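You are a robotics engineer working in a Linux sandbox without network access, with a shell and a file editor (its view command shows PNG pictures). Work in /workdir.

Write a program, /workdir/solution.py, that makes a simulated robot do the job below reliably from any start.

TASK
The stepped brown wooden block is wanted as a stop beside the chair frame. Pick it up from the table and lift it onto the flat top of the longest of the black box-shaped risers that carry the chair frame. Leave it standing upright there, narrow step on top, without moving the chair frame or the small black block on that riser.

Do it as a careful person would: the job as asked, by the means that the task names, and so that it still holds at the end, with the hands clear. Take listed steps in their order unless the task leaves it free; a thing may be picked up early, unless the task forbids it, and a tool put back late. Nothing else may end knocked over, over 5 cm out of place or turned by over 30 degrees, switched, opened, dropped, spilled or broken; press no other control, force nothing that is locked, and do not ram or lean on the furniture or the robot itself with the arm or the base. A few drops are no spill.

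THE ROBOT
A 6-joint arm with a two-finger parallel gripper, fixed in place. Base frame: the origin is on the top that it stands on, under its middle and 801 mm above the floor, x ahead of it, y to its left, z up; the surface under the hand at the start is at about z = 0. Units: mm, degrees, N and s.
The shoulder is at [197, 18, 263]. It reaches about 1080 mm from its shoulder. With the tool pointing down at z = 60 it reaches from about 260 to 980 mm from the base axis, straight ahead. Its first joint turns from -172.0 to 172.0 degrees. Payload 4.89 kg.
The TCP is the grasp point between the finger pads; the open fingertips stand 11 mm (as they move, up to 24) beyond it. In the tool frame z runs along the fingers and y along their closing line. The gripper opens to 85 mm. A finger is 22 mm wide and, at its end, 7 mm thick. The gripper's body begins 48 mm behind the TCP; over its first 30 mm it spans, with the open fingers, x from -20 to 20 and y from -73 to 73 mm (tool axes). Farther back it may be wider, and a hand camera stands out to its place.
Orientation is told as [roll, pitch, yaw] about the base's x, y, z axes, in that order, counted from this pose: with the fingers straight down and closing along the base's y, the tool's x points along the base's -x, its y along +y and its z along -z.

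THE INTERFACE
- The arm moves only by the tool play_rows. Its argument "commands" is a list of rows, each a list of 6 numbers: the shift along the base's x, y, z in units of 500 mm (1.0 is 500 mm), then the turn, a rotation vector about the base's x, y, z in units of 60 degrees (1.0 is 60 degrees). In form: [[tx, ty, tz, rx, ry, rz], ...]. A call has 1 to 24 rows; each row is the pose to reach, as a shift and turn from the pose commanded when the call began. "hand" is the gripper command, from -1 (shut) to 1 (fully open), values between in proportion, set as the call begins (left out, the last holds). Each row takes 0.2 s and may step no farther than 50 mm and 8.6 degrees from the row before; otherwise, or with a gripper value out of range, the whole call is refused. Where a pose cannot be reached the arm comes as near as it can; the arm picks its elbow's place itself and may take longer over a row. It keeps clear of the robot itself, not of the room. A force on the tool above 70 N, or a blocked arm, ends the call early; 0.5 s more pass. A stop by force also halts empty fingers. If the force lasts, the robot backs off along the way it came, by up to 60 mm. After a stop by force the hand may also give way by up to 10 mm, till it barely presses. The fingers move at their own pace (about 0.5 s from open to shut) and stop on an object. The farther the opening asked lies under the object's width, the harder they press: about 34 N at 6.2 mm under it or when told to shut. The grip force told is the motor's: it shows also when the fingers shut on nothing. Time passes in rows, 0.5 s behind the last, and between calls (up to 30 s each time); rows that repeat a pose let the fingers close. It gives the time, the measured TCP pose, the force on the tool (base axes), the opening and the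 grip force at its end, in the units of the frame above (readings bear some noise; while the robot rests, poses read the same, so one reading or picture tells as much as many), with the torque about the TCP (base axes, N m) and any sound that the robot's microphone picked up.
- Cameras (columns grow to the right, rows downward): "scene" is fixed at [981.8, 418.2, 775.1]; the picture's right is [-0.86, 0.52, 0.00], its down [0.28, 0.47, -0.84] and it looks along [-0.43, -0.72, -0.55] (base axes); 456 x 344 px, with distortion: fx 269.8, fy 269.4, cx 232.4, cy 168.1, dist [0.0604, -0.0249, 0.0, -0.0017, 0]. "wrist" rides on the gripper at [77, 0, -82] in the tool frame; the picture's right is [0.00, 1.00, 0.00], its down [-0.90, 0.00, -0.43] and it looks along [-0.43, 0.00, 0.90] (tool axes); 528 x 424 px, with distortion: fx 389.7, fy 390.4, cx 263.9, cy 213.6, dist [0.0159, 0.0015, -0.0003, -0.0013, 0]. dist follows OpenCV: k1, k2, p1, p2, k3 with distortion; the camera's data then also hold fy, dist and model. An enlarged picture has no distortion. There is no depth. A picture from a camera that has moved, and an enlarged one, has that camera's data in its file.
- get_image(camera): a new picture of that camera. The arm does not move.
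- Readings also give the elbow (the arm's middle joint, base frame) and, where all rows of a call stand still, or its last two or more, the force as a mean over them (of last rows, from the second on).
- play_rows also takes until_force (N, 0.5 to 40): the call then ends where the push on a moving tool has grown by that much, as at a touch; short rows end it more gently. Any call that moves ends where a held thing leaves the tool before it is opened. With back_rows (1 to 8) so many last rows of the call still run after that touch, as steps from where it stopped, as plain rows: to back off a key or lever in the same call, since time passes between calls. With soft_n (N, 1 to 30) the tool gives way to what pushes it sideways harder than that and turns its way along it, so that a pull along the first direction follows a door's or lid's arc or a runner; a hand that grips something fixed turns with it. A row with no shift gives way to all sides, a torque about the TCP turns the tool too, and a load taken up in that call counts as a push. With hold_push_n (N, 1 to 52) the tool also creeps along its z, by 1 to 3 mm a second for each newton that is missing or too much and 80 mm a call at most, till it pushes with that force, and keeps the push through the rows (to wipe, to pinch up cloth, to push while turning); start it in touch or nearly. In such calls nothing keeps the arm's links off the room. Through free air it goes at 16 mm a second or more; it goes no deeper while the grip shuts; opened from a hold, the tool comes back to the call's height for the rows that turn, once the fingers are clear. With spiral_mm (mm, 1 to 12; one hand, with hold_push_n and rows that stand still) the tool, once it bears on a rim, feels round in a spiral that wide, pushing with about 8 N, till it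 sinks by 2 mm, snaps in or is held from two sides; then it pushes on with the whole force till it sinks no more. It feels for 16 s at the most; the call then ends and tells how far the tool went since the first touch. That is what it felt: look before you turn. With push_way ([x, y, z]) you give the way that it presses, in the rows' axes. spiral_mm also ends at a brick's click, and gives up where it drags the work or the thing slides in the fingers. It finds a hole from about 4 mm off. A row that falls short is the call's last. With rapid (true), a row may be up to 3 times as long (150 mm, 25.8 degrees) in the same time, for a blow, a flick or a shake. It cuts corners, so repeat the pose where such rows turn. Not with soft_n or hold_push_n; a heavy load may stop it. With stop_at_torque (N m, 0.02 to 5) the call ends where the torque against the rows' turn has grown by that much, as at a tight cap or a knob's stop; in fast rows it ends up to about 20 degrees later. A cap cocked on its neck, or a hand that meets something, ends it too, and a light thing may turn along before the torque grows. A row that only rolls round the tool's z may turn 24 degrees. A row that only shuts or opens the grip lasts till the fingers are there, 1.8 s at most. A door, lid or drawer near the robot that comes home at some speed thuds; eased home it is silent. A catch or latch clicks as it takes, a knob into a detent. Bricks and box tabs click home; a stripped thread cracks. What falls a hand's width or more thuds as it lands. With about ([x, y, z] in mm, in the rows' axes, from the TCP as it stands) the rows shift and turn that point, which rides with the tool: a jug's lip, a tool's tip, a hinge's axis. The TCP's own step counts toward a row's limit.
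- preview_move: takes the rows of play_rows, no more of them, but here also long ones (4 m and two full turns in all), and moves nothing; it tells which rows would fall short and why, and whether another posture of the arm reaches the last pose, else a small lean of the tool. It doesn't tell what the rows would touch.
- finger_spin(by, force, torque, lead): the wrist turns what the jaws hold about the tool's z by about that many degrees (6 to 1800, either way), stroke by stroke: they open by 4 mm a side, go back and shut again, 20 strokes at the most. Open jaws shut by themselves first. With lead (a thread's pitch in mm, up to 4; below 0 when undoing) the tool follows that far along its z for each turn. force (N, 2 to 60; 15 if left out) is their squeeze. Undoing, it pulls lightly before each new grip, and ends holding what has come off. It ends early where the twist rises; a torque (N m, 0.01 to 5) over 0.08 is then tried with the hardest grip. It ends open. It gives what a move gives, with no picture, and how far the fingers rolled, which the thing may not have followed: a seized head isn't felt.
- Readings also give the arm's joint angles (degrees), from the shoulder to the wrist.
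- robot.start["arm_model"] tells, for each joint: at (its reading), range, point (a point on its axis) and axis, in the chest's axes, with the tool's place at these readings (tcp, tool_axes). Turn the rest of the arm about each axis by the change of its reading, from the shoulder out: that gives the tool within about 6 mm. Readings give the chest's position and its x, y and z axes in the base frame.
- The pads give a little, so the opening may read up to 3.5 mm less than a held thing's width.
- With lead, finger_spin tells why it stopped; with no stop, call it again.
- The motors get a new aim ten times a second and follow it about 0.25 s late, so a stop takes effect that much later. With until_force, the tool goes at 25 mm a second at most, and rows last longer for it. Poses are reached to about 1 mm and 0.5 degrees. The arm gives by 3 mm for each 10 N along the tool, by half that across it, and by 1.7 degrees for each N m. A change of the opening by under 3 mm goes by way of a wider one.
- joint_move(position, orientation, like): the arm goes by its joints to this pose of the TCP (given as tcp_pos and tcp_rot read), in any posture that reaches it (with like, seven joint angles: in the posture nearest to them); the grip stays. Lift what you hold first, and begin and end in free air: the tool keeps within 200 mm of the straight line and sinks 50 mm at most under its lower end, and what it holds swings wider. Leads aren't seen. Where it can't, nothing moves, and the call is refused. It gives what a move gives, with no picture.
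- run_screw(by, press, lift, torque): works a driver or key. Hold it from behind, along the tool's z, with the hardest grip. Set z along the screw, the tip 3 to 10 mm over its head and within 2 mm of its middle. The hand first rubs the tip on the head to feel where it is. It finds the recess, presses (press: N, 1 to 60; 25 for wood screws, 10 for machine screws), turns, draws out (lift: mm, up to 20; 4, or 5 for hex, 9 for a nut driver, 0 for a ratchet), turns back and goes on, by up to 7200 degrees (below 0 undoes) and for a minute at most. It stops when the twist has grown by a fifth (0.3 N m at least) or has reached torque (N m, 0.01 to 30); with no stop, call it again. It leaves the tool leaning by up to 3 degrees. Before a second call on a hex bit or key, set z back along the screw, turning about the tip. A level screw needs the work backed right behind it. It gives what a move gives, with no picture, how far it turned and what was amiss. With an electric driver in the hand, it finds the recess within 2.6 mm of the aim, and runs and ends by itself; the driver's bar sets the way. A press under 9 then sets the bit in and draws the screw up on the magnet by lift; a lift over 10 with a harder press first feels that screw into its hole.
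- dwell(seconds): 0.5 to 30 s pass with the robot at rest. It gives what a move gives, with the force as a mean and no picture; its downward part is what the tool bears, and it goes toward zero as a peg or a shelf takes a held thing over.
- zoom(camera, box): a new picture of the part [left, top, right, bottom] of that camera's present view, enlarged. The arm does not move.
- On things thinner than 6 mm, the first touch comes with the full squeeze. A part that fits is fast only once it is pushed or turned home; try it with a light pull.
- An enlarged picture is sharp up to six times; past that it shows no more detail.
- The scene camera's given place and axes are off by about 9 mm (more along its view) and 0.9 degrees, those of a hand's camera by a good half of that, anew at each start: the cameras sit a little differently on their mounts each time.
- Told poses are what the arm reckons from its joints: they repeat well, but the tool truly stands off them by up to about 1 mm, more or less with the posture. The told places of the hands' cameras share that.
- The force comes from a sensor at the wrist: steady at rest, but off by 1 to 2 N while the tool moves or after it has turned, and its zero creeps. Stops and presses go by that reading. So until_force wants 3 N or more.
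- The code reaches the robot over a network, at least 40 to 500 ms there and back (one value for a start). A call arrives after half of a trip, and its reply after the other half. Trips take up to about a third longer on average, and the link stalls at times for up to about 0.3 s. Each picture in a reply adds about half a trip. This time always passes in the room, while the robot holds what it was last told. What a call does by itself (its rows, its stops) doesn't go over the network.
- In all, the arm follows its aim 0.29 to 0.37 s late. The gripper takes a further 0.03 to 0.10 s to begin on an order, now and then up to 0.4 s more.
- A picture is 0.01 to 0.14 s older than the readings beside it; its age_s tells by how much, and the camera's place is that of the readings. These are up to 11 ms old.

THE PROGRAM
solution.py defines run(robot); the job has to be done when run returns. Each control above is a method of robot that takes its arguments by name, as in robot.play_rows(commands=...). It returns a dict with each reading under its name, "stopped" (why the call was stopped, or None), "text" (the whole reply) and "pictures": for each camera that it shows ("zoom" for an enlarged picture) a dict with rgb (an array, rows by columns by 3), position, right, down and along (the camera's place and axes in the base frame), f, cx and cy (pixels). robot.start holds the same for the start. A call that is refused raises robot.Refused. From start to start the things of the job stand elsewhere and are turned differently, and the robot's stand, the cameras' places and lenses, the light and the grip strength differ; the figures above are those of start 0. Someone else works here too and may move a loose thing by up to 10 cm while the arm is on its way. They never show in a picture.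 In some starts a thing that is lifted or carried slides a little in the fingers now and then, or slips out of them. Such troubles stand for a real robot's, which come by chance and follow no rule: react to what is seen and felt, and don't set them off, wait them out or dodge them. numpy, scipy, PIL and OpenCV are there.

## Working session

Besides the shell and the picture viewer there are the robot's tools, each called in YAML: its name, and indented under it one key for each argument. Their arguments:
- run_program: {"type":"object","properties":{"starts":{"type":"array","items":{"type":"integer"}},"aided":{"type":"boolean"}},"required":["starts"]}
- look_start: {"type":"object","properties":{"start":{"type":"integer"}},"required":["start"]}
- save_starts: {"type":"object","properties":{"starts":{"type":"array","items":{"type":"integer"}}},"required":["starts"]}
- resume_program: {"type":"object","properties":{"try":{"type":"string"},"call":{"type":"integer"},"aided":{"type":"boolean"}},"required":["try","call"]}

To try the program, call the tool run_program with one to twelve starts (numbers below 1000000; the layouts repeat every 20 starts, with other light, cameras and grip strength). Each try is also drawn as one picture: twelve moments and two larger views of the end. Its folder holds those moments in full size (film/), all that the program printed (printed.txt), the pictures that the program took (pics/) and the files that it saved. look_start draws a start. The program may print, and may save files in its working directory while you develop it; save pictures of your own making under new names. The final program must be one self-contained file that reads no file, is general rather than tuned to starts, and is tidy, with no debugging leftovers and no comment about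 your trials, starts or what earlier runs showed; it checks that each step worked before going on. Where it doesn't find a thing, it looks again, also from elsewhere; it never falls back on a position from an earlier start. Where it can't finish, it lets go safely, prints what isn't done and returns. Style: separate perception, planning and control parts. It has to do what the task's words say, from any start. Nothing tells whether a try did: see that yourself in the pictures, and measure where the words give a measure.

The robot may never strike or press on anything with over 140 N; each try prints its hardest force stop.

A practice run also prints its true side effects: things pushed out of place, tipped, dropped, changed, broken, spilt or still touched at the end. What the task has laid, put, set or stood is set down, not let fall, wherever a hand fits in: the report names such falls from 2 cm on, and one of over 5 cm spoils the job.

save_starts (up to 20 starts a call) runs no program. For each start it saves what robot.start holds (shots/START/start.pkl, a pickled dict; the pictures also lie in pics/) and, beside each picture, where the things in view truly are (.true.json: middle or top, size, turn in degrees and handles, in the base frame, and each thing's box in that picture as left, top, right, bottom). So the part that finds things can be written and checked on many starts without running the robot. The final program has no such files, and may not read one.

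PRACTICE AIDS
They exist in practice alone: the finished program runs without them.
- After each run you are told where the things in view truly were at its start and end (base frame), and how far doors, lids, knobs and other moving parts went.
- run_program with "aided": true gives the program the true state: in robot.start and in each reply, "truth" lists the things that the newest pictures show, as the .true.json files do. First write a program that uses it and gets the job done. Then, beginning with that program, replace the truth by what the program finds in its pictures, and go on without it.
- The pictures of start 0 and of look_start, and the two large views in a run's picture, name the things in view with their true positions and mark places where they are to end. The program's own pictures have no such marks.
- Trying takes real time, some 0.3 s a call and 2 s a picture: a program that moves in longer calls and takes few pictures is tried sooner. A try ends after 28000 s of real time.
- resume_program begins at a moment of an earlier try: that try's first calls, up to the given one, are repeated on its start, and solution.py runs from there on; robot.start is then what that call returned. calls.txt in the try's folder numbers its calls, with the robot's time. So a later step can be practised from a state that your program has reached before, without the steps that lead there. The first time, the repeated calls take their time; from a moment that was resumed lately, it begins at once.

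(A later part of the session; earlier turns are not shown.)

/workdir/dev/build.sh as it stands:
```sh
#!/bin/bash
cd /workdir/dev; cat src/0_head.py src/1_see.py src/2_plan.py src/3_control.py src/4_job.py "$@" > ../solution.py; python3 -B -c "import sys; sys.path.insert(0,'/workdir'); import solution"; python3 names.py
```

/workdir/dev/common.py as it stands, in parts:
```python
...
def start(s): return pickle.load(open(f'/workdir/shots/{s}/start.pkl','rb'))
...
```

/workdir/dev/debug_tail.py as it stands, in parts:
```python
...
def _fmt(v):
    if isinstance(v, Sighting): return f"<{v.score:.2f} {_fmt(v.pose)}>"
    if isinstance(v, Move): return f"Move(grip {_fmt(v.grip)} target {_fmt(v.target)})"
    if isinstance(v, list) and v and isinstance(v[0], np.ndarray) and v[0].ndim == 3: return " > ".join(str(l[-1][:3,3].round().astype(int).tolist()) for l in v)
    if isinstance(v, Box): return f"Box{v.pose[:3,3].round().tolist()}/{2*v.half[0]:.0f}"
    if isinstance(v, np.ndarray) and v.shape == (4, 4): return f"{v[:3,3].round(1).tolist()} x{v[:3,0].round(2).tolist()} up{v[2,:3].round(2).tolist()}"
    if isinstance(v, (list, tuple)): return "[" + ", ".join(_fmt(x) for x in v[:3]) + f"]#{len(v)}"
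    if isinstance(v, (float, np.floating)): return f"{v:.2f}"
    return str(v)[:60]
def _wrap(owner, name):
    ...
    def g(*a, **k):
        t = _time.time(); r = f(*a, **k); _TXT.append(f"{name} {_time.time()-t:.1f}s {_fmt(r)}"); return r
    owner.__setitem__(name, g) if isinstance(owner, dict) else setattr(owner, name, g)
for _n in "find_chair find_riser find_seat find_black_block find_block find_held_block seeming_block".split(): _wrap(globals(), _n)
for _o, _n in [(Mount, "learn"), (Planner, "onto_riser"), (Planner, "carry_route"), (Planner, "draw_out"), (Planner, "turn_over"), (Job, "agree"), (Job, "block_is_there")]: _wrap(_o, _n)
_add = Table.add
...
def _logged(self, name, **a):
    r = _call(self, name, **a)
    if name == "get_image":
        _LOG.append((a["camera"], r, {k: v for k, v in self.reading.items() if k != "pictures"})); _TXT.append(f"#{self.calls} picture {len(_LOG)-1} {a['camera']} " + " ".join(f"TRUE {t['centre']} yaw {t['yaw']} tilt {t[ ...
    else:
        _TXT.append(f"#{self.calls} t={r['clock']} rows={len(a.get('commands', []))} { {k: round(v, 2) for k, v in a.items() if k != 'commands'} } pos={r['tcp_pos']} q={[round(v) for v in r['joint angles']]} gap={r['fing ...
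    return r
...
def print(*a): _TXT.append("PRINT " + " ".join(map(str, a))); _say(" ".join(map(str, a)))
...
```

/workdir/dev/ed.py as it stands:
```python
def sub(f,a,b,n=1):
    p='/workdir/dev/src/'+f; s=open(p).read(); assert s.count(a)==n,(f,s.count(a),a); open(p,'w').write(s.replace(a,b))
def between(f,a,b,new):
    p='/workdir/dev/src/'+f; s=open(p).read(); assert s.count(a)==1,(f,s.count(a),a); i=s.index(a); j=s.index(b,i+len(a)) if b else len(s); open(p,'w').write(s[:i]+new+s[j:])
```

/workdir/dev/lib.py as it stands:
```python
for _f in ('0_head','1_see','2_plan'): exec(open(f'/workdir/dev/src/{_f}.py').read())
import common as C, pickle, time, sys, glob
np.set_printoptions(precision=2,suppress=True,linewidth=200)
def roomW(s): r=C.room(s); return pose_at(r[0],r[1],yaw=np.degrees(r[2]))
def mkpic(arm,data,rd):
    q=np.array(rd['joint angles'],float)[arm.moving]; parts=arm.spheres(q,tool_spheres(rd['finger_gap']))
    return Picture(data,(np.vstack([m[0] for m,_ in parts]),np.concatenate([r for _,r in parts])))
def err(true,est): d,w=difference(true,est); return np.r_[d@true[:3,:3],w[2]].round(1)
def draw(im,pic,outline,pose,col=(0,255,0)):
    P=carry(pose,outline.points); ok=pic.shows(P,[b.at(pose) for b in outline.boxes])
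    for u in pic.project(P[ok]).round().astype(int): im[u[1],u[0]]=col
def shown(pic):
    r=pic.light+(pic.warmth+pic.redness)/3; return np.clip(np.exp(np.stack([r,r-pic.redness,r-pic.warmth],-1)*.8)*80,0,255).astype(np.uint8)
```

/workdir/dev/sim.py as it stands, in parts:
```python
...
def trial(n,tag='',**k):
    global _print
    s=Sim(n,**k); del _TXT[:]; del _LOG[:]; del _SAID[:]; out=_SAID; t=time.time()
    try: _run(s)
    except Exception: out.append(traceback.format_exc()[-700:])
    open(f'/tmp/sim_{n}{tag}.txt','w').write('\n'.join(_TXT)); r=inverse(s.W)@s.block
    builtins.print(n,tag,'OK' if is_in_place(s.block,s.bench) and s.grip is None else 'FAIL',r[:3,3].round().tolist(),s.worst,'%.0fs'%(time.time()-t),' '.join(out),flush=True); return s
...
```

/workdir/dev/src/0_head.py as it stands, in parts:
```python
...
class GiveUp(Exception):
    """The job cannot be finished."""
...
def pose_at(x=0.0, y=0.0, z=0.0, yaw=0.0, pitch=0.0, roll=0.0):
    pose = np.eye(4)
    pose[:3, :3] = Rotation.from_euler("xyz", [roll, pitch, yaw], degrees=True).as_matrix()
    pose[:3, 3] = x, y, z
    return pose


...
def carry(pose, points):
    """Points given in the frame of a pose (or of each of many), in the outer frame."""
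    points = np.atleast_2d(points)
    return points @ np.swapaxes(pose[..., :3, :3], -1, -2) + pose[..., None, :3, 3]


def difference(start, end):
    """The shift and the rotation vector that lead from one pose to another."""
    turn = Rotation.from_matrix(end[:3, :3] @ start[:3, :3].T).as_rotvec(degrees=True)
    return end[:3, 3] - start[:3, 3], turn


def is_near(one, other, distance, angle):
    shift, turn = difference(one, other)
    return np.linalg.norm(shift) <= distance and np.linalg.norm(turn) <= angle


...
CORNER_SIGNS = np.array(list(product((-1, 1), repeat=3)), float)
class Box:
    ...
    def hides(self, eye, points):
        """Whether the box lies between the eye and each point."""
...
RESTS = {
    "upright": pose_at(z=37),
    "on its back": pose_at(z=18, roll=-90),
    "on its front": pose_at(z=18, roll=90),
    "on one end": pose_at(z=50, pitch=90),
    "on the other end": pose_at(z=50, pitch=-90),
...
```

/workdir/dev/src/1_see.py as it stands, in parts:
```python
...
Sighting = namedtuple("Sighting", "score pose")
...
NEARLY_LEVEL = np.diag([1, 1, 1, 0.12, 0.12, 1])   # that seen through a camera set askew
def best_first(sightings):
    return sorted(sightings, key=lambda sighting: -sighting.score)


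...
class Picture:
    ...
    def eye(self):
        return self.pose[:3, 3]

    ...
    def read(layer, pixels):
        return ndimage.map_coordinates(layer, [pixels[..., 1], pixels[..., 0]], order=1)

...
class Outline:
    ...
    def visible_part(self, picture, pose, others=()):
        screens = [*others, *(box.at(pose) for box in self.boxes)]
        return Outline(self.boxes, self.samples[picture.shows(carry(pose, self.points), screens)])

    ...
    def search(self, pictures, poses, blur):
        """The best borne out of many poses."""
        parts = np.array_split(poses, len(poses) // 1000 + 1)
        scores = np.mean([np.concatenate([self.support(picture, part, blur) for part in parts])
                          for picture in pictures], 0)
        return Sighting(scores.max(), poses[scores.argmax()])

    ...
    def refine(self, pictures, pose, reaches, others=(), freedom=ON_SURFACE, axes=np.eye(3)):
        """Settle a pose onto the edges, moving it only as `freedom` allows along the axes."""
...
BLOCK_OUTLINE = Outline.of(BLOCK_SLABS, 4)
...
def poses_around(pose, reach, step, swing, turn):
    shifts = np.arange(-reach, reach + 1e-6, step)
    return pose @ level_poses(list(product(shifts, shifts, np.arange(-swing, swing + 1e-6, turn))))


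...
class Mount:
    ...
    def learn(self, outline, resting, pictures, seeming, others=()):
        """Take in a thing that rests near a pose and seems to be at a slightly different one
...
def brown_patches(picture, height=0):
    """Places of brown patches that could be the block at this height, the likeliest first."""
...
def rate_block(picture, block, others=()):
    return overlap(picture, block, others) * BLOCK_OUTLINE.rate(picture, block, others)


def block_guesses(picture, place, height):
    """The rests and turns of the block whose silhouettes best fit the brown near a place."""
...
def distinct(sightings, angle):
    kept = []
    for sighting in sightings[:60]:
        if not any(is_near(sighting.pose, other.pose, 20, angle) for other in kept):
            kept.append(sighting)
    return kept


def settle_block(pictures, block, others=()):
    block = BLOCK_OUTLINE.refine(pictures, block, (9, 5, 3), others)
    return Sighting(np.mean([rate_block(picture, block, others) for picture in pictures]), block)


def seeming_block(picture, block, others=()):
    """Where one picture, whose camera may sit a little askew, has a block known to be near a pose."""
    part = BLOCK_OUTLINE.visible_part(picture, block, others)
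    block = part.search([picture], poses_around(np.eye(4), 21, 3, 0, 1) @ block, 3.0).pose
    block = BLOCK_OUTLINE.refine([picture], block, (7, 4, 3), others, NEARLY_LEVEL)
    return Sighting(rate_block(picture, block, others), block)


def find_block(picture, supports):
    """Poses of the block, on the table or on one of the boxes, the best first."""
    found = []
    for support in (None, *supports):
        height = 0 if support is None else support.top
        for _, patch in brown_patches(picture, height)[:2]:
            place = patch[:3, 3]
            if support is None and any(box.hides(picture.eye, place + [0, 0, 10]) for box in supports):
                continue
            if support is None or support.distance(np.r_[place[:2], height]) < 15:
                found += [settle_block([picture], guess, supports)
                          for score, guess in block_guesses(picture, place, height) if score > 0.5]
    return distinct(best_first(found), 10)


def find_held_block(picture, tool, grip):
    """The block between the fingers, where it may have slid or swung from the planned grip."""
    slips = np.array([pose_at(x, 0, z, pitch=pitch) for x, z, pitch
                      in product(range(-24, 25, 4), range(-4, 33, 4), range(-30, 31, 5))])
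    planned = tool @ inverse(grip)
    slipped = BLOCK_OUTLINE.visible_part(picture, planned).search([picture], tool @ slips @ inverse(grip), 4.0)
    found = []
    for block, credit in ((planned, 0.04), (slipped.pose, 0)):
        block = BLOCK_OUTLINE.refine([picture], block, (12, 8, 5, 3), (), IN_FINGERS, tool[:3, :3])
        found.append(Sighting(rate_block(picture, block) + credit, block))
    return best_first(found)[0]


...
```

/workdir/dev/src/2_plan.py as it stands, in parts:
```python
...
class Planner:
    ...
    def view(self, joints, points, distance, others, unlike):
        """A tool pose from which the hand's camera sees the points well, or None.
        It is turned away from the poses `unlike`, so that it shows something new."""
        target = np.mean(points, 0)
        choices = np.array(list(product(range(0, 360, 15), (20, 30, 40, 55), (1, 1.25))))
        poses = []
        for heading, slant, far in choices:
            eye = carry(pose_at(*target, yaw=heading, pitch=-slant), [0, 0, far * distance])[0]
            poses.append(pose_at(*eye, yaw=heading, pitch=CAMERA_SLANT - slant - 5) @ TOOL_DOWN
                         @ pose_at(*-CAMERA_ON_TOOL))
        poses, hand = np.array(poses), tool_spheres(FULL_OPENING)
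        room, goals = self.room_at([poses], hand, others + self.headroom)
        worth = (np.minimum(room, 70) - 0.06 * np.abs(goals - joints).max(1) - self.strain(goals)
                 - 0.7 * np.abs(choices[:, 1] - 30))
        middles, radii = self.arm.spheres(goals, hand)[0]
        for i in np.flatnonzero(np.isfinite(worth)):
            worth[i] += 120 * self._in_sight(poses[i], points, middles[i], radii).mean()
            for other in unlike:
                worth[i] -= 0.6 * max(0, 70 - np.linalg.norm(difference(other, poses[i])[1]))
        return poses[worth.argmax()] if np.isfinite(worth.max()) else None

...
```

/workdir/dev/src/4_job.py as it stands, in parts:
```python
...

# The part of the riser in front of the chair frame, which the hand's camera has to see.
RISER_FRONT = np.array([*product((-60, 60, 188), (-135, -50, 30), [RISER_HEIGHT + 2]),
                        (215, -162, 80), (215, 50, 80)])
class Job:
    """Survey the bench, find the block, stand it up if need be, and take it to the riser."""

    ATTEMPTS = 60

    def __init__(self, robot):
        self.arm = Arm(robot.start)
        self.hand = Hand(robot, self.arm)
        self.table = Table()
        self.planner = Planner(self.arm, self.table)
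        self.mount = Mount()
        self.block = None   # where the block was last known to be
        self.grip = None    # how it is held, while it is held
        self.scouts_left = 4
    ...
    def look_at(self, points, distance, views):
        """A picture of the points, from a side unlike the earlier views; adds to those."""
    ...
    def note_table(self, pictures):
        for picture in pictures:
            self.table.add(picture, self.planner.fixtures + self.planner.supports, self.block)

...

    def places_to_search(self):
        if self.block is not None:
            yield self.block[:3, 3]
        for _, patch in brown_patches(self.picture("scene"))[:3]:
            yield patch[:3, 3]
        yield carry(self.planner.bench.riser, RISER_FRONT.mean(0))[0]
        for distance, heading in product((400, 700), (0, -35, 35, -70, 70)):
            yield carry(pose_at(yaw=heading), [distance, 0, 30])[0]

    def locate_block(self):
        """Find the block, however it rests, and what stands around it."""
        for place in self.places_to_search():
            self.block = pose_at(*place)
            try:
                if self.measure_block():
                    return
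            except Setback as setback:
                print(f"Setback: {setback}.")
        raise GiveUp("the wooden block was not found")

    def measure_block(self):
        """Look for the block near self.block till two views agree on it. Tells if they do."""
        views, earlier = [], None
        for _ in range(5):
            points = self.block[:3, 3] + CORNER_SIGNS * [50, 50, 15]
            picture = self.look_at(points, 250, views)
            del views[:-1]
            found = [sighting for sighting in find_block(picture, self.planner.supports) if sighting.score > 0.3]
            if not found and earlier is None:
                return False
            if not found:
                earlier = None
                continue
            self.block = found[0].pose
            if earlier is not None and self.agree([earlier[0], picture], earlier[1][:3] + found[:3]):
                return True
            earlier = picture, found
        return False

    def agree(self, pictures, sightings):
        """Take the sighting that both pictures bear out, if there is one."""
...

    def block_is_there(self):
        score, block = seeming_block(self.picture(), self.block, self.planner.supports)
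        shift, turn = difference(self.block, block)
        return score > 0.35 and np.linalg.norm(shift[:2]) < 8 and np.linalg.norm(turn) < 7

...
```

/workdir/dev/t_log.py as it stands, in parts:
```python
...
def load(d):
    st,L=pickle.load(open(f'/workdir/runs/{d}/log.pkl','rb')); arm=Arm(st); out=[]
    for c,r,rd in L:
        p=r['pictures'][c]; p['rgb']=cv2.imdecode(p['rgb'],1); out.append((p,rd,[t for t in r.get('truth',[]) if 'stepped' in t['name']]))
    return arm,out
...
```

```bash
cd /workdir/dev; cat > t_rec.py <<'EOF'
import sys
from sim import *
from sim import _SAID
R=RESTS
cases={
 'mv1':(2,dict(move=(60,-50,30))),
 'mv2':(3,dict(move=(-70,60,0))),
 'wallA':(5,dict(drop=(500,pose_at(215,290,yaw=85)@R['on its back']))),
 'wallB':(4,dict(drop=(400,pose_at(20,171,yaw=3)@R['on its back']))),
 'wallB2':(9,dict(drop=(400,pose_at(40,200,yaw=3)@R['upright']))),
 'wallA2':(8,dict(drop=(400,pose_at(200,300,yaw=80)@R['upright']))),
 'onrA':(1,dict(drop=(700,pose_at(100,290,160,yaw=10)@R['on its front']))),
 'onrB':(0,dict(drop=(500,pose_at(70,290,160,yaw=60)@R['on its back']))),
 'onrA2':(6,dict(drop=(700,pose_at(150,300,160,yaw=10)@R['upright']))),
 'onrB2':(7,dict(drop=(500,pose_at(60,245,160,yaw=60)@R['upright']))),
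 'endA':(10,dict(drop=(500,pose_at(260,280,yaw=10)@R['on one end']))),
 'slide':(11,dict(slide=(300,pose_at(z=9,pitch=8)))),
 'endrA':(16,dict(drop=(700,pose_at(100,290,160,yaw=30)@R['on one end']))),
 'nearbase':(17,dict(drop=(400,pose_at(215,120,yaw=100)@R['on its front']))),
}
for k in sys.argv[1:]:
    n,a=cases[k]; trial(n,k,**a)
EOF
(timeout 560 python3 t_rec.py mv1 wallA wallB2 onrA onrA2 endA endrA & timeout 560 python3 t_rec.py mv2 wallB wallA2 onrB onrB2 slide nearbase; wait)
```

```text
2 mv1 OK [50.0, 315.0, 197.0] {'room': 12, 'riser': 35, 'block': 7, '-fall': 0, '-tip': 0} 37s [upright>riser] moved [upright>riser] DONE
3 mv2 OK [57.0, 302.0, 197.0] {'room': 40, 'riser': 18, 'block': 7, '-fall': 0, '-tip': 0} 41s [upright>riser] moved [upright>riser] DONE
4 wallB FAIL [20.0, 91.0, 18.0] {'room': 63, 'riser': 27, 'block': 0} 23s [upright>riser] left There is no room to grasp the block; drawing it out. Traceback (most recent call last):
  File "/workdir/dev/sim.py", line 91, in trial
    try: _run(s)
         ~~~~^^^
  File "src/4_job", line 298, in run
  File "src/4_job", line 37, in do
    else:
    
  File "src/4_job", line 278, in draw_out
  File "src/3_control", line 42, in play
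    for i,row in enumerate(rows):
                   ^^^^^^^^^^^^^^
  File "debug_tail", line 31, in _logged
    between=BLOCK.distance(carry(g,[0,0,8]))[0]<3 and s.gap>=w-1
    
TypeError: type list doesn't define __round__ method

5 wallA FAIL [295.0, 290.0, 18.0] {'room': 69, 'riser': 33, 'block': -3} 30s [upright>riser] left There is no room to grasp the block; drawing it out. Traceback (most recent call last):
  File "/workdir/dev/sim.py", line 91, in trial
    try: _run(s)
         ~~~~^^^
  File "src/4_job", line 298, in run
  File "src/4_job", line 37, in do
    else:
    
  File "src/4_job", line 278, in draw_out
  File "src/3_control", line 42, in play
    for i,row in enumerate(rows):
                   ^^^^^^^^^^^^^^
  File "debug_tail", line 31, in _logged
    between=BLOCK.distance(carry(g,[0,0,8]))[0]<3 and s.gap>=w-1
    
TypeError: type list doesn't define __round__ method

9 wallB2 FAIL [40.0, 120.0, 37.0] {'room': 29, 'riser': 12, 'block': 1} 21s [upright>riser] left There is no room to grasp the block; drawing it out. Traceback (most recent call last):
  File "/workdir/dev/sim.py", line 91, in trial
    try: _run(s)
         ~~~~^^^
  File "src/4_job", line 298, in run
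  File "src/4_job", line 37, in do
    else:
    
  File "src/4_job", line 278, in draw_out
  File "src/3_control", line 42, in play
    for i,row in enumerate(rows):
                   ^^^^^^^^^^^^^^
  File "debug_tail", line 31, in _logged
    between=BLOCK.distance(carry(g,[0,0,8]))[0]<3 and s.gap>=w-1
    
TypeError: type list doesn't define __round__ method

8 wallA2 FAIL [200.0, 300.0, 37.0] {'room': 76, 'riser': 73, 'block': 7} 24s [upright>riser] left Not done: the block is not stood on the long riser, because the block rests on its front where the hand cannot
0 onrB FAIL [70.0, 290.0, 178.0] {'room': 17, 'riser': 42, 'block': 7} 47s [upright>riser] left there is no place to look from. there is no free way for the arm. there is no free way for the arm. there is no free way for the arm. there is no free way for the arm. there is no place to look from. there is no place to look from. Not done: the block is not stood on the long riser, because the wooden block was not found.
1 onrA OK [50.0, 321.0, 197.0] {'room': 36, 'riser': 11, 'block': -1, '-fall': 0, '-tip': 0} 71s [upright>riser] left there is no place to look from. [front>end] [end>upright] [upright>riser] the block did not come between the fingers. [upright>riser] DONE
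7 onrB2 FAIL [60.0, 245.0, 197.0] {'room': 55, 'riser': 31, 'block': 6} 50s [upright>riser] left there is no free way for the arm. there is no free way for the arm. there is no free way for the arm. there is no place to look from. there is no place to look from. there is no place to look from. Not done: the block is not stood on the long riser, because the wooden block was not found.
6 onrA2 OK [47.0, 319.0, 197.0] {'room': 52, 'riser': 35, 'block': 6, '-fall': 0, '-tip': 0} 43s [upright>riser] left there is no place to look from. there is no place to look from. there is no place to look from. [upright>riser] DONE
11 slide OK [50.0, 316.0, 197.0] {'room': 38, 'riser': 43, 'block': 6, '-fall': -1, '-tip': 0} 34s [upright>riser] the block did not come between the fingers. [upright>riser] DONE
10 endA OK [49.0, 320.0, 197.0] {'room': 46, 'riser': 35, 'block': 6, '-fall': 0, '-tip': 0} 42s [upright>riser] left [end>upright] [upright>riser] DONE
17 nearbase FAIL [292.0, 141.0, 18.0] {'room': 42, 'riser': 61, 'block': 0} 35s [upright>riser] the block did not come between the fingers. [upright>riser] left There is no room to grasp the block; drawing it out. Traceback (most recent call last):
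  File "/workdir/dev/sim.py", line 91, in trial
    try: _run(s)
         ~~~~^^^
  File "src/4_job", line 298, in run
  File "src/4_job", line 37, in do
    else:
    
  File "src/4_job", line 278, in draw_out
  File "src/3_control", line 42, in play
    for i,row in enumerate(rows):
                   ^^^^^^^^^^^^^^
  File "debug_tail", line 31, in _logged
    between=BLOCK.distance(carry(g,[0,0,8]))[0]<3 and s.gap>=w-1
    
TypeError: type list doesn't define __round__ method

16 endrA OK [50.0, 314.0, 197.0] {'room': 26, 'riser': 35, 'block': 7, '-fall': 0, '-tip': 0} 46s [upright>riser] left there is no place to look from. there is no place to look from. there is no place to look from. [end>upright] [upright>riser] DONE
```

```bash
cd /workdir/dev; sed -i 's/{k: round(v, 2) for k, v in a.items()/{k: np.round(v, 2).tolist() for k, v in a.items()/' debug_tail.py; echo wallA2; sed -n '/left the tool/,$p' /tmp/sim_8wallA2.txt | cut -c1-250 | head -32; echo onrB2; sed -n '/left the tool/,$p' /tmp/sim_7onrB2.txt | cut -c1-200 | head -30; echo slide; grep -B9 -A1 'did not come' /tmp/sim_11slide.txt | cut -c1-200; grep -B4 'carry_route' /tmp/sim_11slide.txt | head -5 | cut -c1-200
```

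```text
wallA2
#24 t=46.0 rows=22 {} pos=[354.6, 160.1, 77.4] q=[-8, 19, 0, 132, 113, 74, 20] gap=0 F=[0, 0, 0] the held thing left the tool 
PRINT Setback: the held thing left the tool.
#25 t=47.6 rows=3 {'hand': -1.0} pos=[354.6, 160.1, 77.4] q=[-8, 19, 0, 132, 113, 74, 20] gap=0.0 F=[0, 0, 0]  
#26 t=49.2 rows=3 {'hand': 0.46} pos=[354.6, 160.1, 77.4] q=[-8, 19, 0, 132, 113, 74, 20] gap=62.0 F=[0, 0, 0]  
#27 t=51.2 rows=5 {} pos=[400.3, 130.1, 142.5] q=[-11, 14, 0, 122, 99, 76, 17] gap=62.0 F=[0, 0, 0]  
#28 t=55.8 rows=18 {} pos=[316.8, 301.2, 185.4] q=[47, 11, 0, 121, 112, 119, 127] gap=62.0 F=[0, 0, 0]  
#29 t=57.4 rows=3 {'hand': 1.0} pos=[316.8, 301.2, 185.4] q=[47, 11, 0, 121, 112, 119, 127] gap=85.0 F=[0, 0, 0]  
#30 picture 10 wrist TRUE [200.0, 300.0, 37.0] yaw upright tilt 0
find_block 0.4s [<0.82 [181.5, 278.3, 18.0] x[0.4, 0.92, 0.0] up[0.0, -1.0, 0.0]>, <0.82 [181.5, 278.4, 18.0] x[-0.4, -0.92, 0.0] up[0.0, 1.0, 0.0]>, <0.59 [181.5, 278.3, 18.0] x[0.4, 0.92, 0.0] up[0.0, 1.0, 0.0]>]#7
#31 t=61.8 rows=17 {} pos=[274.1, 303.9, 223.3] q=[46, 1, 0, 122, 107, 108, 34] gap=85.0 F=[0, 0, 0]  
#32 t=66.2 rows=17 {} pos=[270.3, 304.1, 221.4] q=[39, -3, 0, 125, 110, 98, -65] gap=85.0 F=[0, 0, 0]  
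#33 t=70.6 rows=17 {} pos=[245.9, 295.6, 220.6] q=[33, -10, 0, 132, 112, 87, -162] gap=85.0 F=[0, 0, 0]  
#34 picture 11 wrist TRUE [200.0, 300.0, 37.0] yaw upright tilt 0
find_block 0.5s [<0.82 [199.8, 300.0, 37.0] x[0.17, 0.99, 0.0] up[0.0, 0.0, 1.0]>, <0.52 [199.7, 300.0, 37.0] x[-0.17, -0.98, 0.0] up[0.0, 0.0, 1.0]>, <0.52 [188.3, 302.2, 18.0] x[0.18, 0.98, 0.0] up[0.0, 1.0, 0.0]>]#7
seeming_block 0.0s <0.82 [182.2, 280.0, 19.8] x[0.39, 0.92, -0.0] up[-0.0, -1.0, 0.0]>
seeming_block 0.1s <0.74 [177.9, 304.1, -2.8] x[0.18, 0.98, 0.0] up[0.0, -0.94, 0.35]>
seeming_block 0.0s <0.82 [182.2, 280.2, 19.9] x[-0.39, -0.92, 0.0] up[0.0, 1.0, 0.01]>
seeming_block 0.0s <0.78 [179.9, 303.7, 2.6] x[-0.17, -0.98, 0.0] up[0.0, 0.94, 0.35]>
seeming_block 0.0s <0.59 [182.1, 280.1, 19.6] x[0.39, 0.92, -0.0] up[-0.0, 1.0, -0.01]>
seeming_block 0.0s <0.43 [181.0, 303.5, -13.1] x[0.18, 0.98, -0.0] up[-0.0, 1.0, -0.07]>
seeming_block 0.0s <0.56 [197.2, 295.4, 33.5] x[0.17, 0.99, 0.03] up[0.03, -0.02, 1.0]>
seeming_block 0.0s <0.82 [200.1, 300.0, 37.6] x[0.17, 0.98, 0.0] up[0.0, -0.01, 1.0]>
seeming_block 0.0s <0.44 [205.8, 316.3, 38.7] x[-0.16, -0.99, -0.01] up[-0.01, 0.0, 1.0]>
seeming_block 0.0s <0.53 [200.3, 300.0, 38.4] x[-0.18, -0.98, -0.0] up[-0.0, 0.01, 1.0]>
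seeming_block 0.0s <0.22 [191.8, 304.6, 11.4] x[0.38, 0.93, -0.0] up[-0.0, 1.0, -0.02]>
seeming_block 0.0s <0.60 [187.2, 302.3, 15.6] x[0.18, 0.98, 0.0] up[0.0, 1.0, -0.02]>
learn 0.2s [188.8, 302.7, 18.0] x[-0.23, -0.97, 0.0] up[0.0, 1.0, 0.0]
things Box[403.0, 502.0, 25.0]/15 Box[182.0, 223.0, 25.0]/15
things Box[403.0, 502.0, 25.0]/15
agree 0.7s True
turn_over 0.6s None
draw_out 0.1s None
onrB2
#23 t=34.4 rows=8 {} pos=[424.9, -326.4, 222.0] q=[-58, 6, 0, 118, 124, 90, 82] gap=0 F=[0, 0, 0] the held thing left the tool 
PRINT Setback: the held thing left the tool.
#24 t=36.0 rows=3 {'hand': -1.0} pos=[424.9, -326.4, 222.0] q=[-58, 6, 0, 118, 124, 90, 82] gap=0.0 F=[0, 0, 0]  
#25 t=37.6 rows=3 {'hand': 0.46} pos=[424.9, -326.4, 222.0] q=[-58, 6, 0, 118, 124, 90, 82] gap=62.0 F=[0, 0, 0]  
#26 t=39.6 rows=5 {} pos=[424.9, -326.4, 307.0] q=[-58, 1, 0, 110, 111, 90, 82] gap=62.0 F=[0, 0, 0]  
#27 t=41.4 rows=4 {} pos=[472.0, -279.3, 232.6] q=[-45, 8, 0, 115, 123, 100, 90] gap=62.0 F=[0, 0, 0]  
#28 t=43.0 rows=3 {'hand': 1.0} pos=[472.0, -279.3, 232.6] q=[-45, 8, 0, 115, 123, 100, 90] gap=85.0 F=[0, 0, 0]  
#29 picture 11 wrist TRUE [350.0, -414.0, 197.0] yaw upright tilt 0
find_block 0.2s [<0.19 [-44.1, -459.7, 50.0] x[-0.0, -0.0, 1.0] up[1.0, 0.0, 0.0]>, <0.07 [-73.6, -474.4, 37.0] x[0.93, 0.36, 0.0] up[0.0, 0.0, 1.0]>, <0.07 [-73.6, -474.2, 37.0] x[-0.94, -0.35, 0.0] 
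#30 picture 12 scene TRUE [350.0, -414.0, 197.0] yaw upright tilt 0
PRINT Setback: there is no free way for the arm.
PRINT Setback: there is no free way for the arm.
PRINT Setback: there is no free way for the arm.
PRINT Setback: there is no place to look from.
#31 t=47.6 rows=18 {} pos=[-23.3, -465.4, 152.6] q=[-102, 18, 0, 134, 169, 121, 59] gap=85.0 F=[0, 0, 0]  
#32 picture 13 wrist TRUE [350.0, -414.0, 197.0] yaw upright tilt 0
find_block 0.7s [<0.04 [-141.1, -531.0, 50.0] x[-0.0, 0.0, -1.0] up[-1.0, 0.0, 0.0]>, <0.04 [-140.5, -536.3, 50.0] x[0.0, -0.0, -1.0] up[-1.0, 0.0, 0.0]>, <0.02 [-137.0, -512.0, 50.0] x[0.0, -0.0, 1.0
PRINT Setback: there is no place to look from.
#33 t=51.6 rows=15 {} pos=[294.2, -414.0, 295.6] q=[-76, -4, 0, 120, 125, 92, 14] gap=85.0 F=[0, 0, 0]  
#34 picture 14 wrist TRUE [350.0, -414.0, 197.0] yaw upright tilt 0
find_block 2.0s [<0.87 [49.1, -495.9, 50.0] x[0.0, -0.0, 1.0] up[1.0, 0.0, 0.0]>, <0.87 [348.2, -414.0, 197.0] x[-0.97, -0.25, 0.0] up[0.0, 0.0, 1.0]>, <0.85 [49.1, -495.9, 50.0] x[-0.0, 0.0, -1.0] up
#35 t=54.8 rows=11 {} pos=[96.2, -448.7, 252.7] q=[-100, -4, 0, 126, 130, 96, 35] gap=85.0 F=[0, 0, 0]  
#36 picture 15 wrist TRUE [350.0, -414.0, 197.0] yaw upright tilt 0
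find_block 0.6s [<0.02 [-189.5, -569.9, 50.0] x[-0.0, 0.0, -1.0] up[-1.0, 0.0, 0.0]>, <0.01 [-184.3, -582.6, 50.0] x[0.0, 0.0, -1.0] up[-1.0, 0.0, 0.0]>, <0.00 [-168.3, -570.8, 50.0] x[-0.0, 0.0, 1.0]
#37 t=56.2 rows=2 {} pos=[96.3, -448.8, 252.6] q=[-100, -4, 0, 126, 130, 96, 35] gap=85.0 F=[0, 0, 0]  
#38 picture 16 wrist TRUE [350.0, -414.0, 197.0] yaw upright tilt 0
find_block 0.6s [<0.02 [-185.2, -578.3, 50.0] x[-0.0, 0.0, 1.0] up[1.0, 0.0, 0.0]>, <0.02 [-188.1, -567.5, 50.0] x[-0.0, 0.0, -1.0] up[-1.0, 0.0, 0.0]>, <0.01 [-183.6, -582.7, 50.0] x[0.0, 0.0, -1.0] 
#39 t=61.6 rows=22 {} pos=[369.3, 17.7, 178.5] q=[-21, -21, 0, 152, 141, 92, 9] gap=85.0 F=[0, 0, 0]  
#40 picture 17 wrist TRUE [350.0, -414.0, 197.0] yaw upright tilt 0
find_block 0.0s []#0
slide
#16 t=34.4 rows=3 {'hand': 0.46} pos=[350.2, -233.4, 117.4] q=[-79, 12, 0, 133, 114, 64, 35] gap=62.0 F=[0, 0, 0]  
#17 picture 7 wrist TRUE [385.0, -176.0, 37.0] yaw upright tilt 0
seeming_block 0.1s <0.82 [385.6, -176.4, 37.0] x[-0.52, -0.85, 0.01] up[0.01, 0.01, 1.0]>
block_is_there 0.2s True
#18 t=36.4 rows=5 {'until_force': 8} pos=[378.6, -186.8, 52.3] q=[-73, 22, 0, 139, 132, 61, 41] gap=62.0 F=[0, 0, 0]  
#19 picture 8 wrist TRUE [385.0, -176.0, 37.0] yaw upright tilt 0
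seeming_block 0.1s <0.79 [380.6, -183.8, 36.2] x[-0.52, -0.85, 0.01] up[0.01, -0.0, 1.0]>
block_is_there 0.3s False
#20 t=38.4 rows=5 {} pos=[350.1, -233.5, 117.5] q=[-79, 12, 0, 133, 114, 64, 35] gap=62.0 F=[0, 0, 0]  
PRINT Setback: the block did not come between the fingers.
#21 t=42.2 rows=14 {} pos=[367.6, -145.2, 185.5] q=[-47, -15, 0, 148, 142, 92, 13] gap=62.0 F=[0, 0, 0]  
learn 0.1s [385.4, -175.9, 37.0] x[-0.52, -0.85, 0.0] up[0.0, 0.0, 1.0]
things Box[58.0, 556.0, 25.0]/45 Box[503.0, -149.0, 25.0]/36
things Box[58.0, 556.0, 25.0]/45 Box[507.0, -150.0, 25.0]/33
agree 0.7s True
carry_route 0.9s [385, -176, 62] > [257, 124, 62] > [258, 129, 112] > [265, 269, 112] > [263, 272, 222] > [50, 316, 222]
```

```bash
cd /workdir/dev; cat > /tmp/e2.py <<'EOF'
import sys; sys.path.insert(0,'/workdir/dev')
from ed import *
between('1_see.py','def seeming_block(','def find_block(','''def seeming_block(picture, block, others=()):
    """Where one picture, whose camera may sit a little askew, has a block said to be at a pose.
    The score drops where the two differ by more than the camera can explain."""
    part = BLOCK_OUTLINE.visible_part(picture, block, others)
    found = []
    for guess in (block, part.search([picture], poses_around(np.eye(4), 21, 3, 0, 1) @ block, 3.0).pose):
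        pose = BLOCK_OUTLINE.refine([picture], guess, (7, 4, 3), others, NEARLY_LEVEL)
        shift, turn = np.linalg.norm(difference(block, pose), axis=1)
        found.append(Sighting(rate_block(picture, pose, others) / (1 + (shift / 30) ** 2 + (turn / 12) ** 2), pose))
    return best_first(found)[0]


def confirm_block(pictures, sightings, others):
    """The sighting that all the pictures clearly bear out, and where each has it; or None."""
    rivals = []
    for _, pose in distinct(sightings, 20):
        scores, seeming = zip(*(seeming_block(picture, pose, others) for picture in pictures))
        rivals.append((np.mean(scores) + min(scores), pose, seeming))
    score, pose, seeming = max(rivals, key=lambda rival: rival[0])
    doubts = [other for other, place, _ in rivals if abs(place[2, 3] - pose[2, 3]) > 5]
    return (pose, seeming) if score > max([0.9, *doubts]) + 0.1 else None


''')
between('4_job.py','    def places_to_search(self):','    def block_is_there','''    def places_to_search(self):
        """Where the block was last, then the brown things in the room, then everywhere."""
        if self.block is not None:
            yield self.block
            yield pose_at(*carry(self.planner.bench.riser, RISER_FRONT[:9]).mean(0))
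        for _, patch in brown_patches(self.picture("scene"))[:3]:
            yield patch
        for distance, heading in product((400, 700), (0, -35, 35, -70, 70)):
            yield pose_at(yaw=heading) @ pose_at(distance, 0, 30)

    def locate_block(self):
        """Find the block, however it rests: follow up what each view shows till two agree."""
        places, leads, visited = self.places_to_search(), [], []
        for _ in range(self.LOOKS):
            lead = leads.pop(0) if leads else None
            self.block = lead.sightings[0].pose if lead else next(places, None)
            if self.block is None:
                break
            views = [lead.view] if lead else []
            try:
                points = self.block[:3, 3] + CORNER_SIGNS * [50, 50, 15]
                picture = self.look_at(points, 250 if lead else 290, views)
            except Setback as setback:
                print(f"Setback: {setback}.")
                continue
            visited.append(self.block)
            for sightings in find_block(picture, self.planner.supports):
                place = sightings[0].pose
                if lead and is_near(place, self.block, 80, 180):
                    if self.measure_block([lead.picture, picture], lead.sightings + sightings):
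                        return
                if sum(is_near(place, other, 80, 180) for other in visited) < 5:
                    leads = [other for other in leads if not is_near(place, other.sightings[0].pose, 80, 180)]
                    leads.append(Lead(sightings[0].score, sightings, picture, views[-1]))
            leads = best_first(leads)
        raise GiveUp("the wooden block was not found")

    def measure_block(self, pictures, sightings):
        """Take the sighting that the pictures bear out, if there is one. Tells if there is."""
        confirmed = confirm_block(pictures, sightings, self.planner.supports)
        if confirmed is None:
            return False
        pose, seeming = confirmed
        if len(self.mount.things) < 3:
            pose = self.mount.learn(BLOCK_OUTLINE, pose, pictures, seeming, self.planner.supports)
        self.block = settle_block(pictures, pose, self.planner.supports).pose
        self.note_table(pictures)
        return True

''')
between('1_see.py','def find_block(','def find_held_block','''def find_block(picture, supports):
    """For each place where the block may be, on the table or on one of the boxes,
    its likeliest poses there."""
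    for support in (None, *supports):
        height = 0 if support is None else support.top
        for _, patch in brown_patches(picture, height)[:2]:
            place = patch[:3, 3]
            if support is None and any(box.hides(picture.eye, place + [0, 0, 10]) for box in supports):
                continue
            if support is None or support.distance(np.r_[place[:2], height]) < 15:
                found = [settle_block([picture], guess, supports)
                         for score, guess in block_guesses(picture, place, height) if score > 0.5]
                found = [sighting for sighting in distinct(best_first(found), 10) if sighting.score > 0.3]
                if found:
                    yield found[:4]


''')
sub('4_job.py','    ATTEMPTS = 60\n','    ATTEMPTS = 60\n    LOOKS = 40\n')
sub('4_job.py','# The part of the riser in front','Lead = namedtuple("Lead", "score sightings picture view")\n\n# The part of the riser in front')
sub('2_plan.py','(20, 30, 40, 55), (1, 1.25))))','(20, 30, 40, 55), (1, 1.25, 1.6))))')
sub('2_plan.py','''                 - 0.7 * np.abs(choices[:, 1] - 30))''','''                 - 0.7 * np.abs(choices[:, 1] - 30) - 40 * (choices[:, 2] > 1.5))''')
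EOF
python3 /tmp/e2.py
python3 - <<'EOF'
p='/workdir/dev/debug_tail.py'; s=open(p).read()
s=s.replace("r = f(*a, **k); _TXT","r = f(*a, **k); r = list(r) if name == 'find_block' else r; _TXT").replace('(Job, "agree")','(Job, "measure_block")').replace("for x in v[:3])","for x in v[:2])")
open(p,'w').write(s)
EOF
./build.sh debug_tail.py; (timeout 570 python3 t_rec.py wallA wallB2 onrA onrA2 endrA & timeout 570 python3 t_rec.py wallB wallA2 onrB onrB2 nearbase; wait)
```

```text
4 wallB OK [56.0, 302.0, 197.0] {'room': 31, 'riser': 18, 'block': -1, '-fall': 0, '-tip': 0} 65s [upright>riser] left There is no room to grasp the block; drawing it out. [back>end] [end>upright] [upright>riser] DONE
5 wallA OK [50.0, 320.0, 197.0] {'room': 46, 'riser': 33, 'block': -3, '-fall': 0, '-tip': 0} 68s [upright>riser] left There is no room to grasp the block; drawing it out. [back>end] [end>upright] [upright>riser] DONE
9 wallB2 OK [57.0, 304.0, 197.0] {'room': 29, 'riser': 12, 'block': 1, '-fall': 0, '-tip': 0} 47s [upright>riser] left There is no room to grasp the block; drawing it out. [upright>riser] DONE
8 wallA2 OK [47.0, 313.0, 197.0] {'room': 58, 'riser': 20, 'block': 1, '-fall': -1, '-tip': -1} 51s [upright>riser] left There is no room to grasp the block; drawing it out. [upright>riser] DONE
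0 onrB OK [56.0, 302.0, 197.0] {'room': 15, 'riser': 10, 'block': -1, '-fall': 0, '-tip': 0} 63s [upright>riser] left [back>end] [end>upright] [upright>riser] DONE
1 onrA OK [50.0, 321.0, 197.0] {'room': 14, 'riser': 12, 'block': -1, '-fall': 0, '-tip': 0} 65s [upright>riser] left [front>end] [end>upright] [upright>riser] DONE
6 onrA2 OK [47.0, 319.0, 197.0] {'room': 52, 'riser': 35, 'block': 7, '-fall': 0, '-tip': 0} 32s [upright>riser] left [upright>riser] DONE
7 onrB2 OK [56.0, 302.0, 197.0] {'room': 29, 'riser': 18, 'block': 6, '-fall': 0, '-tip': 0} 35s [upright>riser] left [upright>riser] DONE
16 endrA OK [50.0, 314.0, 197.0] {'room': 26, 'riser': 35, 'block': 7, '-fall': 0, '-tip': 0} 50s [upright>riser] left [end>upright] [upright>riser] DONE
17 nearbase OK [50.0, 321.0, 197.0] {'room': 42, 'riser': 33, 'block': -1, '-fall': 0, '-tip': 0} 60s [upright>riser] left There is no room to grasp the block; drawing it out. [front>end] [end>upright] [upright>riser] DONE
```

run_program:
  starts: [1,9,14,11,12,13,19,24]
  aided: true

```text
start 1: the program ran to its end; ended at 103 s after 39 calls; force stops 0; side effects: none; picture: runs/016_start1/film.png
truly, at the start (base frame, mm): stepped wooden block middle [367.0, -181.0, 37.0], turned -117.0 degrees; long riser top top [-40.0, 300.0, 159.0], turned 0.0 degrees; chair frame middle [-146.0, 367.0, 366.0], turned 11.0 degrees; long stop block middle [-42.0, 272.0, 178.0], turned 14.0 degrees
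truly, at the end (base frame, mm): stepped wooden block middle [52.0, 315.0, 197.0], turned -2.0 degrees; long riser top top [-40.0, 300.0, 159.0], turned 0.0 degrees; chair frame middle [-146.0, 367.0, 366.0], turned 11.0 degrees; long stop block middle [-42.0, 272.0, 178.0], turned 14.0 degrees; long riser block middle [-16.0, 362.0, 80.0], turned 0.0 degrees
[upright>riser] DONE

start 9: the program ran to its end; ended at 164 s after 70 calls; force stops 0; side effects: none; picture: runs/016_start9/film.png
truly, at the start (base frame, mm): stepped wooden block middle [403.0, 96.0, 37.0], turned 96.0 degrees; long riser top top [346.0, -488.0, 159.0], turned 135.0 degrees; chair frame middle [374.0, -611.0, 366.0], turned 146.0 degrees; long stop block middle [368.0, -470.0, 178.0], turned 149.0 degrees; long riser block middle [286.0, -515.0, 80.0], turned 135.0 degrees; short stop block middle [815.0, -441.0, 179.0], turned 115.0 degrees
truly, at the end (base frame, mm): stepped wooden block middle [282.0, -426.0, 197.0], turned 5.0 degrees; long riser top top [346.0, -488.0, 159.0], turned 135.0 degrees; chair frame middle [374.0, -611.0, 366.0], turned 146.0 degrees; long stop block middle [368.0, -470.0, 178.0], turned 149.0 degrees; long riser block middle [286.0, -515.0, 80.0], turned 135.0 degrees
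[upright>riser] regrip [upright>riser] regrip [upright>riser] DONE

start 14: the program ran to its end; ended at 81 s after 34 calls; force stops 0; side effects: none; picture: runs/016_start14/film.png
truly, at the start (base frame, mm): stepped wooden block middle [501.0, 153.0, 37.0], turned -93.0 degrees; long riser top top [417.0, -488.0, 159.0], turned 135.0 degrees; chair frame middle [444.0, -611.0, 366.0], turned 146.0 degrees; long stop block middle [438.0, -470.0, 178.0], turned 149.0 degrees; long riser block middle [356.0, -515.0, 80.0], turned 135.0 degrees
truly, at the end (base frame, mm): stepped wooden block middle [354.0, -428.0, 197.0], turned -175.0 degrees; long riser top top [417.0, -488.0, 159.0], turned 135.0 degrees; chair frame middle [444.0, -611.0, 366.0], turned 146.0 degrees; long stop block middle [438.0, -470.0, 178.0], turned 149.0 degrees; long riser block middle [356.0, -515.0, 80.0], turned 135.0 degrees
[upright>riser] DONE

start 11: the program ran to its end; ended at 114 s after 43 calls; force stops 0; side effects: none; picture: runs/016_start11/film.png
truly, at the start (base frame, mm): stepped wooden block middle [385.0, -176.0, 37.0], turned -121.0 degrees; long riser top top [-40.0, 300.0, 159.0], turned 0.0 degrees; chair frame middle [-146.0, 367.0, 366.0], turned 11.0 degrees; long stop block middle [-42.0, 272.0, 178.0], turned 14.0 degrees
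truly, at the end (base frame, mm): stepped wooden block middle [50.0, 306.0, 197.0], turned -178.0 degrees; chair frame middle [-146.0, 367.0, 366.0], turned 11.0 degrees; long stop block middle [-42.0, 272.0, 178.0], turned 14.0 degrees; long riser block middle [-16.0, 362.0, 80.0], turned 0.0 degrees
[upright>riser] DONE

start 12: the program ran to its end; ended at 75 s after 34 calls; force stops 0; side effects: none; picture: runs/016_start12/film.png
truly, at the start (base frame, mm): stepped wooden block middle [488.0, 18.0, 37.0], turned 96.0 degrees; chair frame middle [374.0, -681.0, 366.0], turned 146.0 degrees; long stop block middle [368.0, -540.0, 178.0], turned 149.0 degrees
truly, at the end (base frame, mm): stepped wooden block middle [277.0, -494.0, 197.0], turned 15.0 degrees; long riser top top [346.0, -559.0, 159.0], turned 135.0 degrees; chair frame middle [374.0, -681.0, 366.0], turned 146.0 degrees; long stop block middle [368.0, -540.0, 178.0], turned 149.0 degrees; long riser block middle [286.0, -585.0, 80.0], turned 135.0 degrees
[upright>riser] DONE

start 13: the program ran to its end; ended at 79 s after 35 calls; force stops 0; side effects: none; picture: runs/016_start13/film.png
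truly, at the start (base frame, mm): stepped wooden block middle [491.0, 88.0, 37.0], turned -44.0 degrees; long riser top top [382.0, -523.0, 159.0], turned 135.0 degrees; chair frame middle [409.0, -646.0, 366.0], turned 146.0 degrees; long stop block middle [403.0, -505.0, 178.0], turned 149.0 degrees; long riser block middle [321.0, -550.0, 80.0], turned 135.0 degrees
truly, at the end (base frame, mm): stepped wooden block middle [317.0, -462.0, 197.0], turned -175.0 degrees; chair frame middle [409.0, -646.0, 366.0], turned 146.0 degrees; long stop block middle [403.0, -505.0, 178.0], turned 149.0 degrees; long riser block middle [321.0, -550.0, 80.0], turned 135.0 degrees
[upright>riser] DONE

start 19: the program ran to its end; ended at 82 s after 38 calls; force stops 0; side effects: none; picture: runs/016_start19/film.png
truly, at the start (base frame, mm): stepped wooden block middle [465.0, 6.0, 37.0], turned -63.0 degrees; chair frame middle [338.0, -646.0, 366.0], turned 146.0 degrees; long stop block middle [332.0, -505.0, 178.0], turned 149.0 degrees; long spacer block middle [247.0, 177.0, 25.0], turned 135.0 degrees
truly, at the end (base frame, mm): stepped wooden block middle [241.0, -457.0, 197.0], turned -165.0 degrees; long riser top top [311.0, -523.0, 159.0], turned 135.0 degrees; chair frame middle [338.0, -646.0, 366.0], turned 146.0 degrees; long stop block middle [332.0, -505.0, 178.0], turned 149.0 degrees; long riser block middle [250.0, -550.0, 80.0], turned 135.0 degrees
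[upright>riser] DONE

start 24: the program ran to its end; ended at 72 s after 35 calls; force stops 0; side effects: none; picture: runs/016_start24/film.png
truly, at the start (base frame, mm): stepped wooden block middle [498.0, 42.0, 37.0], turned 25.0 degrees; long riser top top [382.0, -523.0, 159.0], turned 135.0 degrees; chair frame middle [409.0, -646.0, 366.0], turned 146.0 degrees; long stop block middle [403.0, -505.0, 178.0], turned 149.0 degrees; long riser block middle [321.0, -550.0, 80.0], turned 135.0 degrees
truly, at the end (base frame, mm): stepped wooden block middle [312.0, -466.0, 197.0], turned -45.0 degrees; long riser top top [382.0, -523.0, 159.0], turned 135.0 degrees; chair frame middle [409.0, -646.0, 366.0], turned 146.0 degrees; long stop block middle [403.0, -505.0, 178.0], turned 149.0 degrees; long riser block middle [321.0, -550.0, 80.0], turned 135.0 degrees
[upright>riser] DONE
```

```bash
cd /workdir; tail -5 runs/014_start4/calls.txt | cut -c1-200
```

```text
199 432.0 s play_rows
200 433.9 s play_rows
201 433.9 s get_image
202 438.5 s play_rows
203 438.6 s get_image
```

```bash
cd /workdir/dev; python3 - <<'EOF'
import pickle,numpy as np
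s=pickle.load(open('/workdir/shots/4/start.pkl','rb'))
m={k:np.asarray(v).tolist() if not isinstance(v,str) else v for k,v in s['arm_model'].items()}
open('resume_tail.py','w').write(f'''
_run2 = run
def run(robot):
    if "arm_model" not in robot.start: robot.start["arm_model"] = {m!r}
    _run2(robot)
''')
EOF
./build.sh debug_tail.py resume_tail.py
```

```text
(no output)
```

resume_program:
  try: "014_start4"
  call: 202
  aided: true

```text
start 4: the program ran to its end; ended at 470 s after 12 calls; force stops 0; side effects: mdf stop tipped; picture: runs/017_start4/film.png
truly, at the start (base frame, mm): stepped wooden block middle [498.0, 42.0, 37.0], turned 25.0 degrees; long riser top top [382.0, -523.0, 159.0], turned 135.0 degrees; chair frame middle [409.0, -646.0, 366.0], turned 146.0 degrees; long stop block middle [403.0, -505.0, 178.0], turned 149.0 degrees; long riser block middle [321.0, -550.0, 80.0], turned 135.0 degrees
truly, at the end (base frame, mm): stepped wooden block middle [351.0, -310.0, 18.0], turned 128.0 degrees; chair frame middle [409.0, -646.0, 366.0], turned 146.0 degrees; long stop block middle [403.0, -505.0, 178.0], turned 149.0 degrees; long riser block middle [321.0, -550.0, 80.0], turned 135.0 degrees; taped riser block middle [785.0, -434.0, 80.0], turned 135.0 degrees
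Not done: the block is not stood on the long riser, because the block rests on its front where the hand cannot
```

```bash
cd /workdir/dev; cut -c1-230 ../runs/017_start4/log.txt | tail -22; cat t_spot.py | head -12; cat t_log.py
```

```text
seeming_block 0.1s <0.23 [349.8, -303.4, 41.3] x[-0.62, 0.78, -0.01] up[-0.01, -0.98, 0.18]>
seeming_block 0.1s <0.31 [353.1, -309.5, 24.9] x[0.64, -0.77, -0.08] up[-0.08, -0.98, 0.19]>
seeming_block 0.1s <0.27 [348.6, -309.7, 20.6] x[0.62, -0.79, 0.01] up[0.01, -0.98, -0.2]>
measure_block 0.7s False
#11 t=469.8 rows=14 {} pos=[414.6, -293.0, 221.3] q=[-52, 6, 0, 118, 120, 99, 114] gap=85.3 F=[0.6, 3.5, -2.5]  
#12 picture 6 wrist TRUE [351.0, -310.0, 18.0] yaw 128.0 tilt 90
find_block 0.6s [[<0.89 [350.0, -310.5, 18.0] x[-0.62, 0.79, 0.0] up[0.0, 1.0, 0.0]>, <0.72 [350.0, -310.6, 18.0] x[0.62, -0.78, 0.0] up[0.0, 1.0, 0.0]>]#4]#1
seeming_block 0.1s <0.49 [349.9, -308.3, 23.4] x[-0.6, 0.8, 0.0] up[0.0, 0.99, -0.14]>
seeming_block 0.1s <0.84 [352.4, -309.5, 23.8] x[-0.61, 0.79, 0.03] up[0.03, 1.0, -0.0]>
seeming_block 0.1s <0.32 [348.7, -309.0, 22.1] x[0.62, -0.78, 0.01] up[0.01, 0.97, 0.23]>
seeming_block 0.1s <0.69 [352.0, -309.7, 23.5] x[0.61, -0.79, -0.03] up[-0.03, 1.0, 0.01]>
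seeming_block 0.1s <0.27 [349.1, -310.6, 20.4] x[0.62, -0.79, 0.0] up[0.0, -0.98, -0.2]>
seeming_block 0.1s <0.48 [350.5, -310.7, 20.8] x[0.61, -0.79, -0.04] up[-0.04, -1.0, -0.08]>
seeming_block 0.1s <0.21 [350.0, -304.0, 39.5] x[-0.62, 0.79, 0.0] up[0.0, -0.97, 0.23]>
seeming_block 0.1s <0.29 [351.6, -310.7, 33.4] x[-0.6, 0.8, 0.04] up[0.04, -0.98, 0.2]>
learn 0.1s [350.0, -310.2, 18.0] x[-0.62, 0.79, 0.0] up[0.0, 1.0, 0.0]
things Box[348.0, -299.0, 25.0]/67
things Box[348.0, -299.0, 25.0]/67
measure_block 1.0s True
turn_over 0.8s None
draw_out 0.1s None
PRINT Not done: the block is not stood on the long riser, because the block rests on its front where the hand cannot get at it.
from lib import *
def bench_of(s):
    W=roomW(s); return Bench(W@pose_at(-146,367,yaw=11),W@pose_at(-16,362),W@pose_at(-42,272,yaw=14))
if __name__=='__main__':
  for s in map(int,sys.argv[1:]):
    st=C.start(s); arm=Arm(st); pl=Planner(arm); b=bench_of(s); pl.furnish(b); t=C.truth(s%20)['stepped wooden block']
    blk=pose_at(*t['centre'],yaw=t['yaw']); t0=time.time()
    g,sp=pl.grip_and_spot(blk,b,[]); r=inverse(roomW(s))@sp
    tools=[sp@g,raised(sp@g),backed_off(sp@g)]; q,ok=arm.solve(np.array(tools))
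    print(s,'tilt %.0f camlow %d'%(180-lean(g),g[2,0]<-.01),r[:2,3].round(),'yaw %.0f'%np.degrees(np.arctan2(r[1,0],r[0,0])),'worth',spot_margin(sp[None],b),pl.clearance(q,tool_spheres(62)).round(),q[1].round(),'%.1fs'%(time.time()-t0))
from lib import *
def load(d):
    st,L=pickle.load(open(f'/workdir/runs/{d}/log.pkl','rb')); arm=Arm(st); out=[]
    for c,r,rd in L:
        p=r['pictures'][c]; p['rgb']=cv2.imdecode(p['rgb'],1); out.append((p,rd,[t for t in r.get('truth',[]) if 'stepped' in t['name']]))
    return arm,out
if __name__=='__main__':
    arm,L=load(sys.argv[1]); ims=[L[int(i)][0]['rgb'] for i in sys.argv[2:]]
    g=C.grid(ims,min(len(ims),3)); C.save('m.png',cv2.resize(g,None,fx=.75,fy=.75,interpolation=cv2.INTER_AREA))
```

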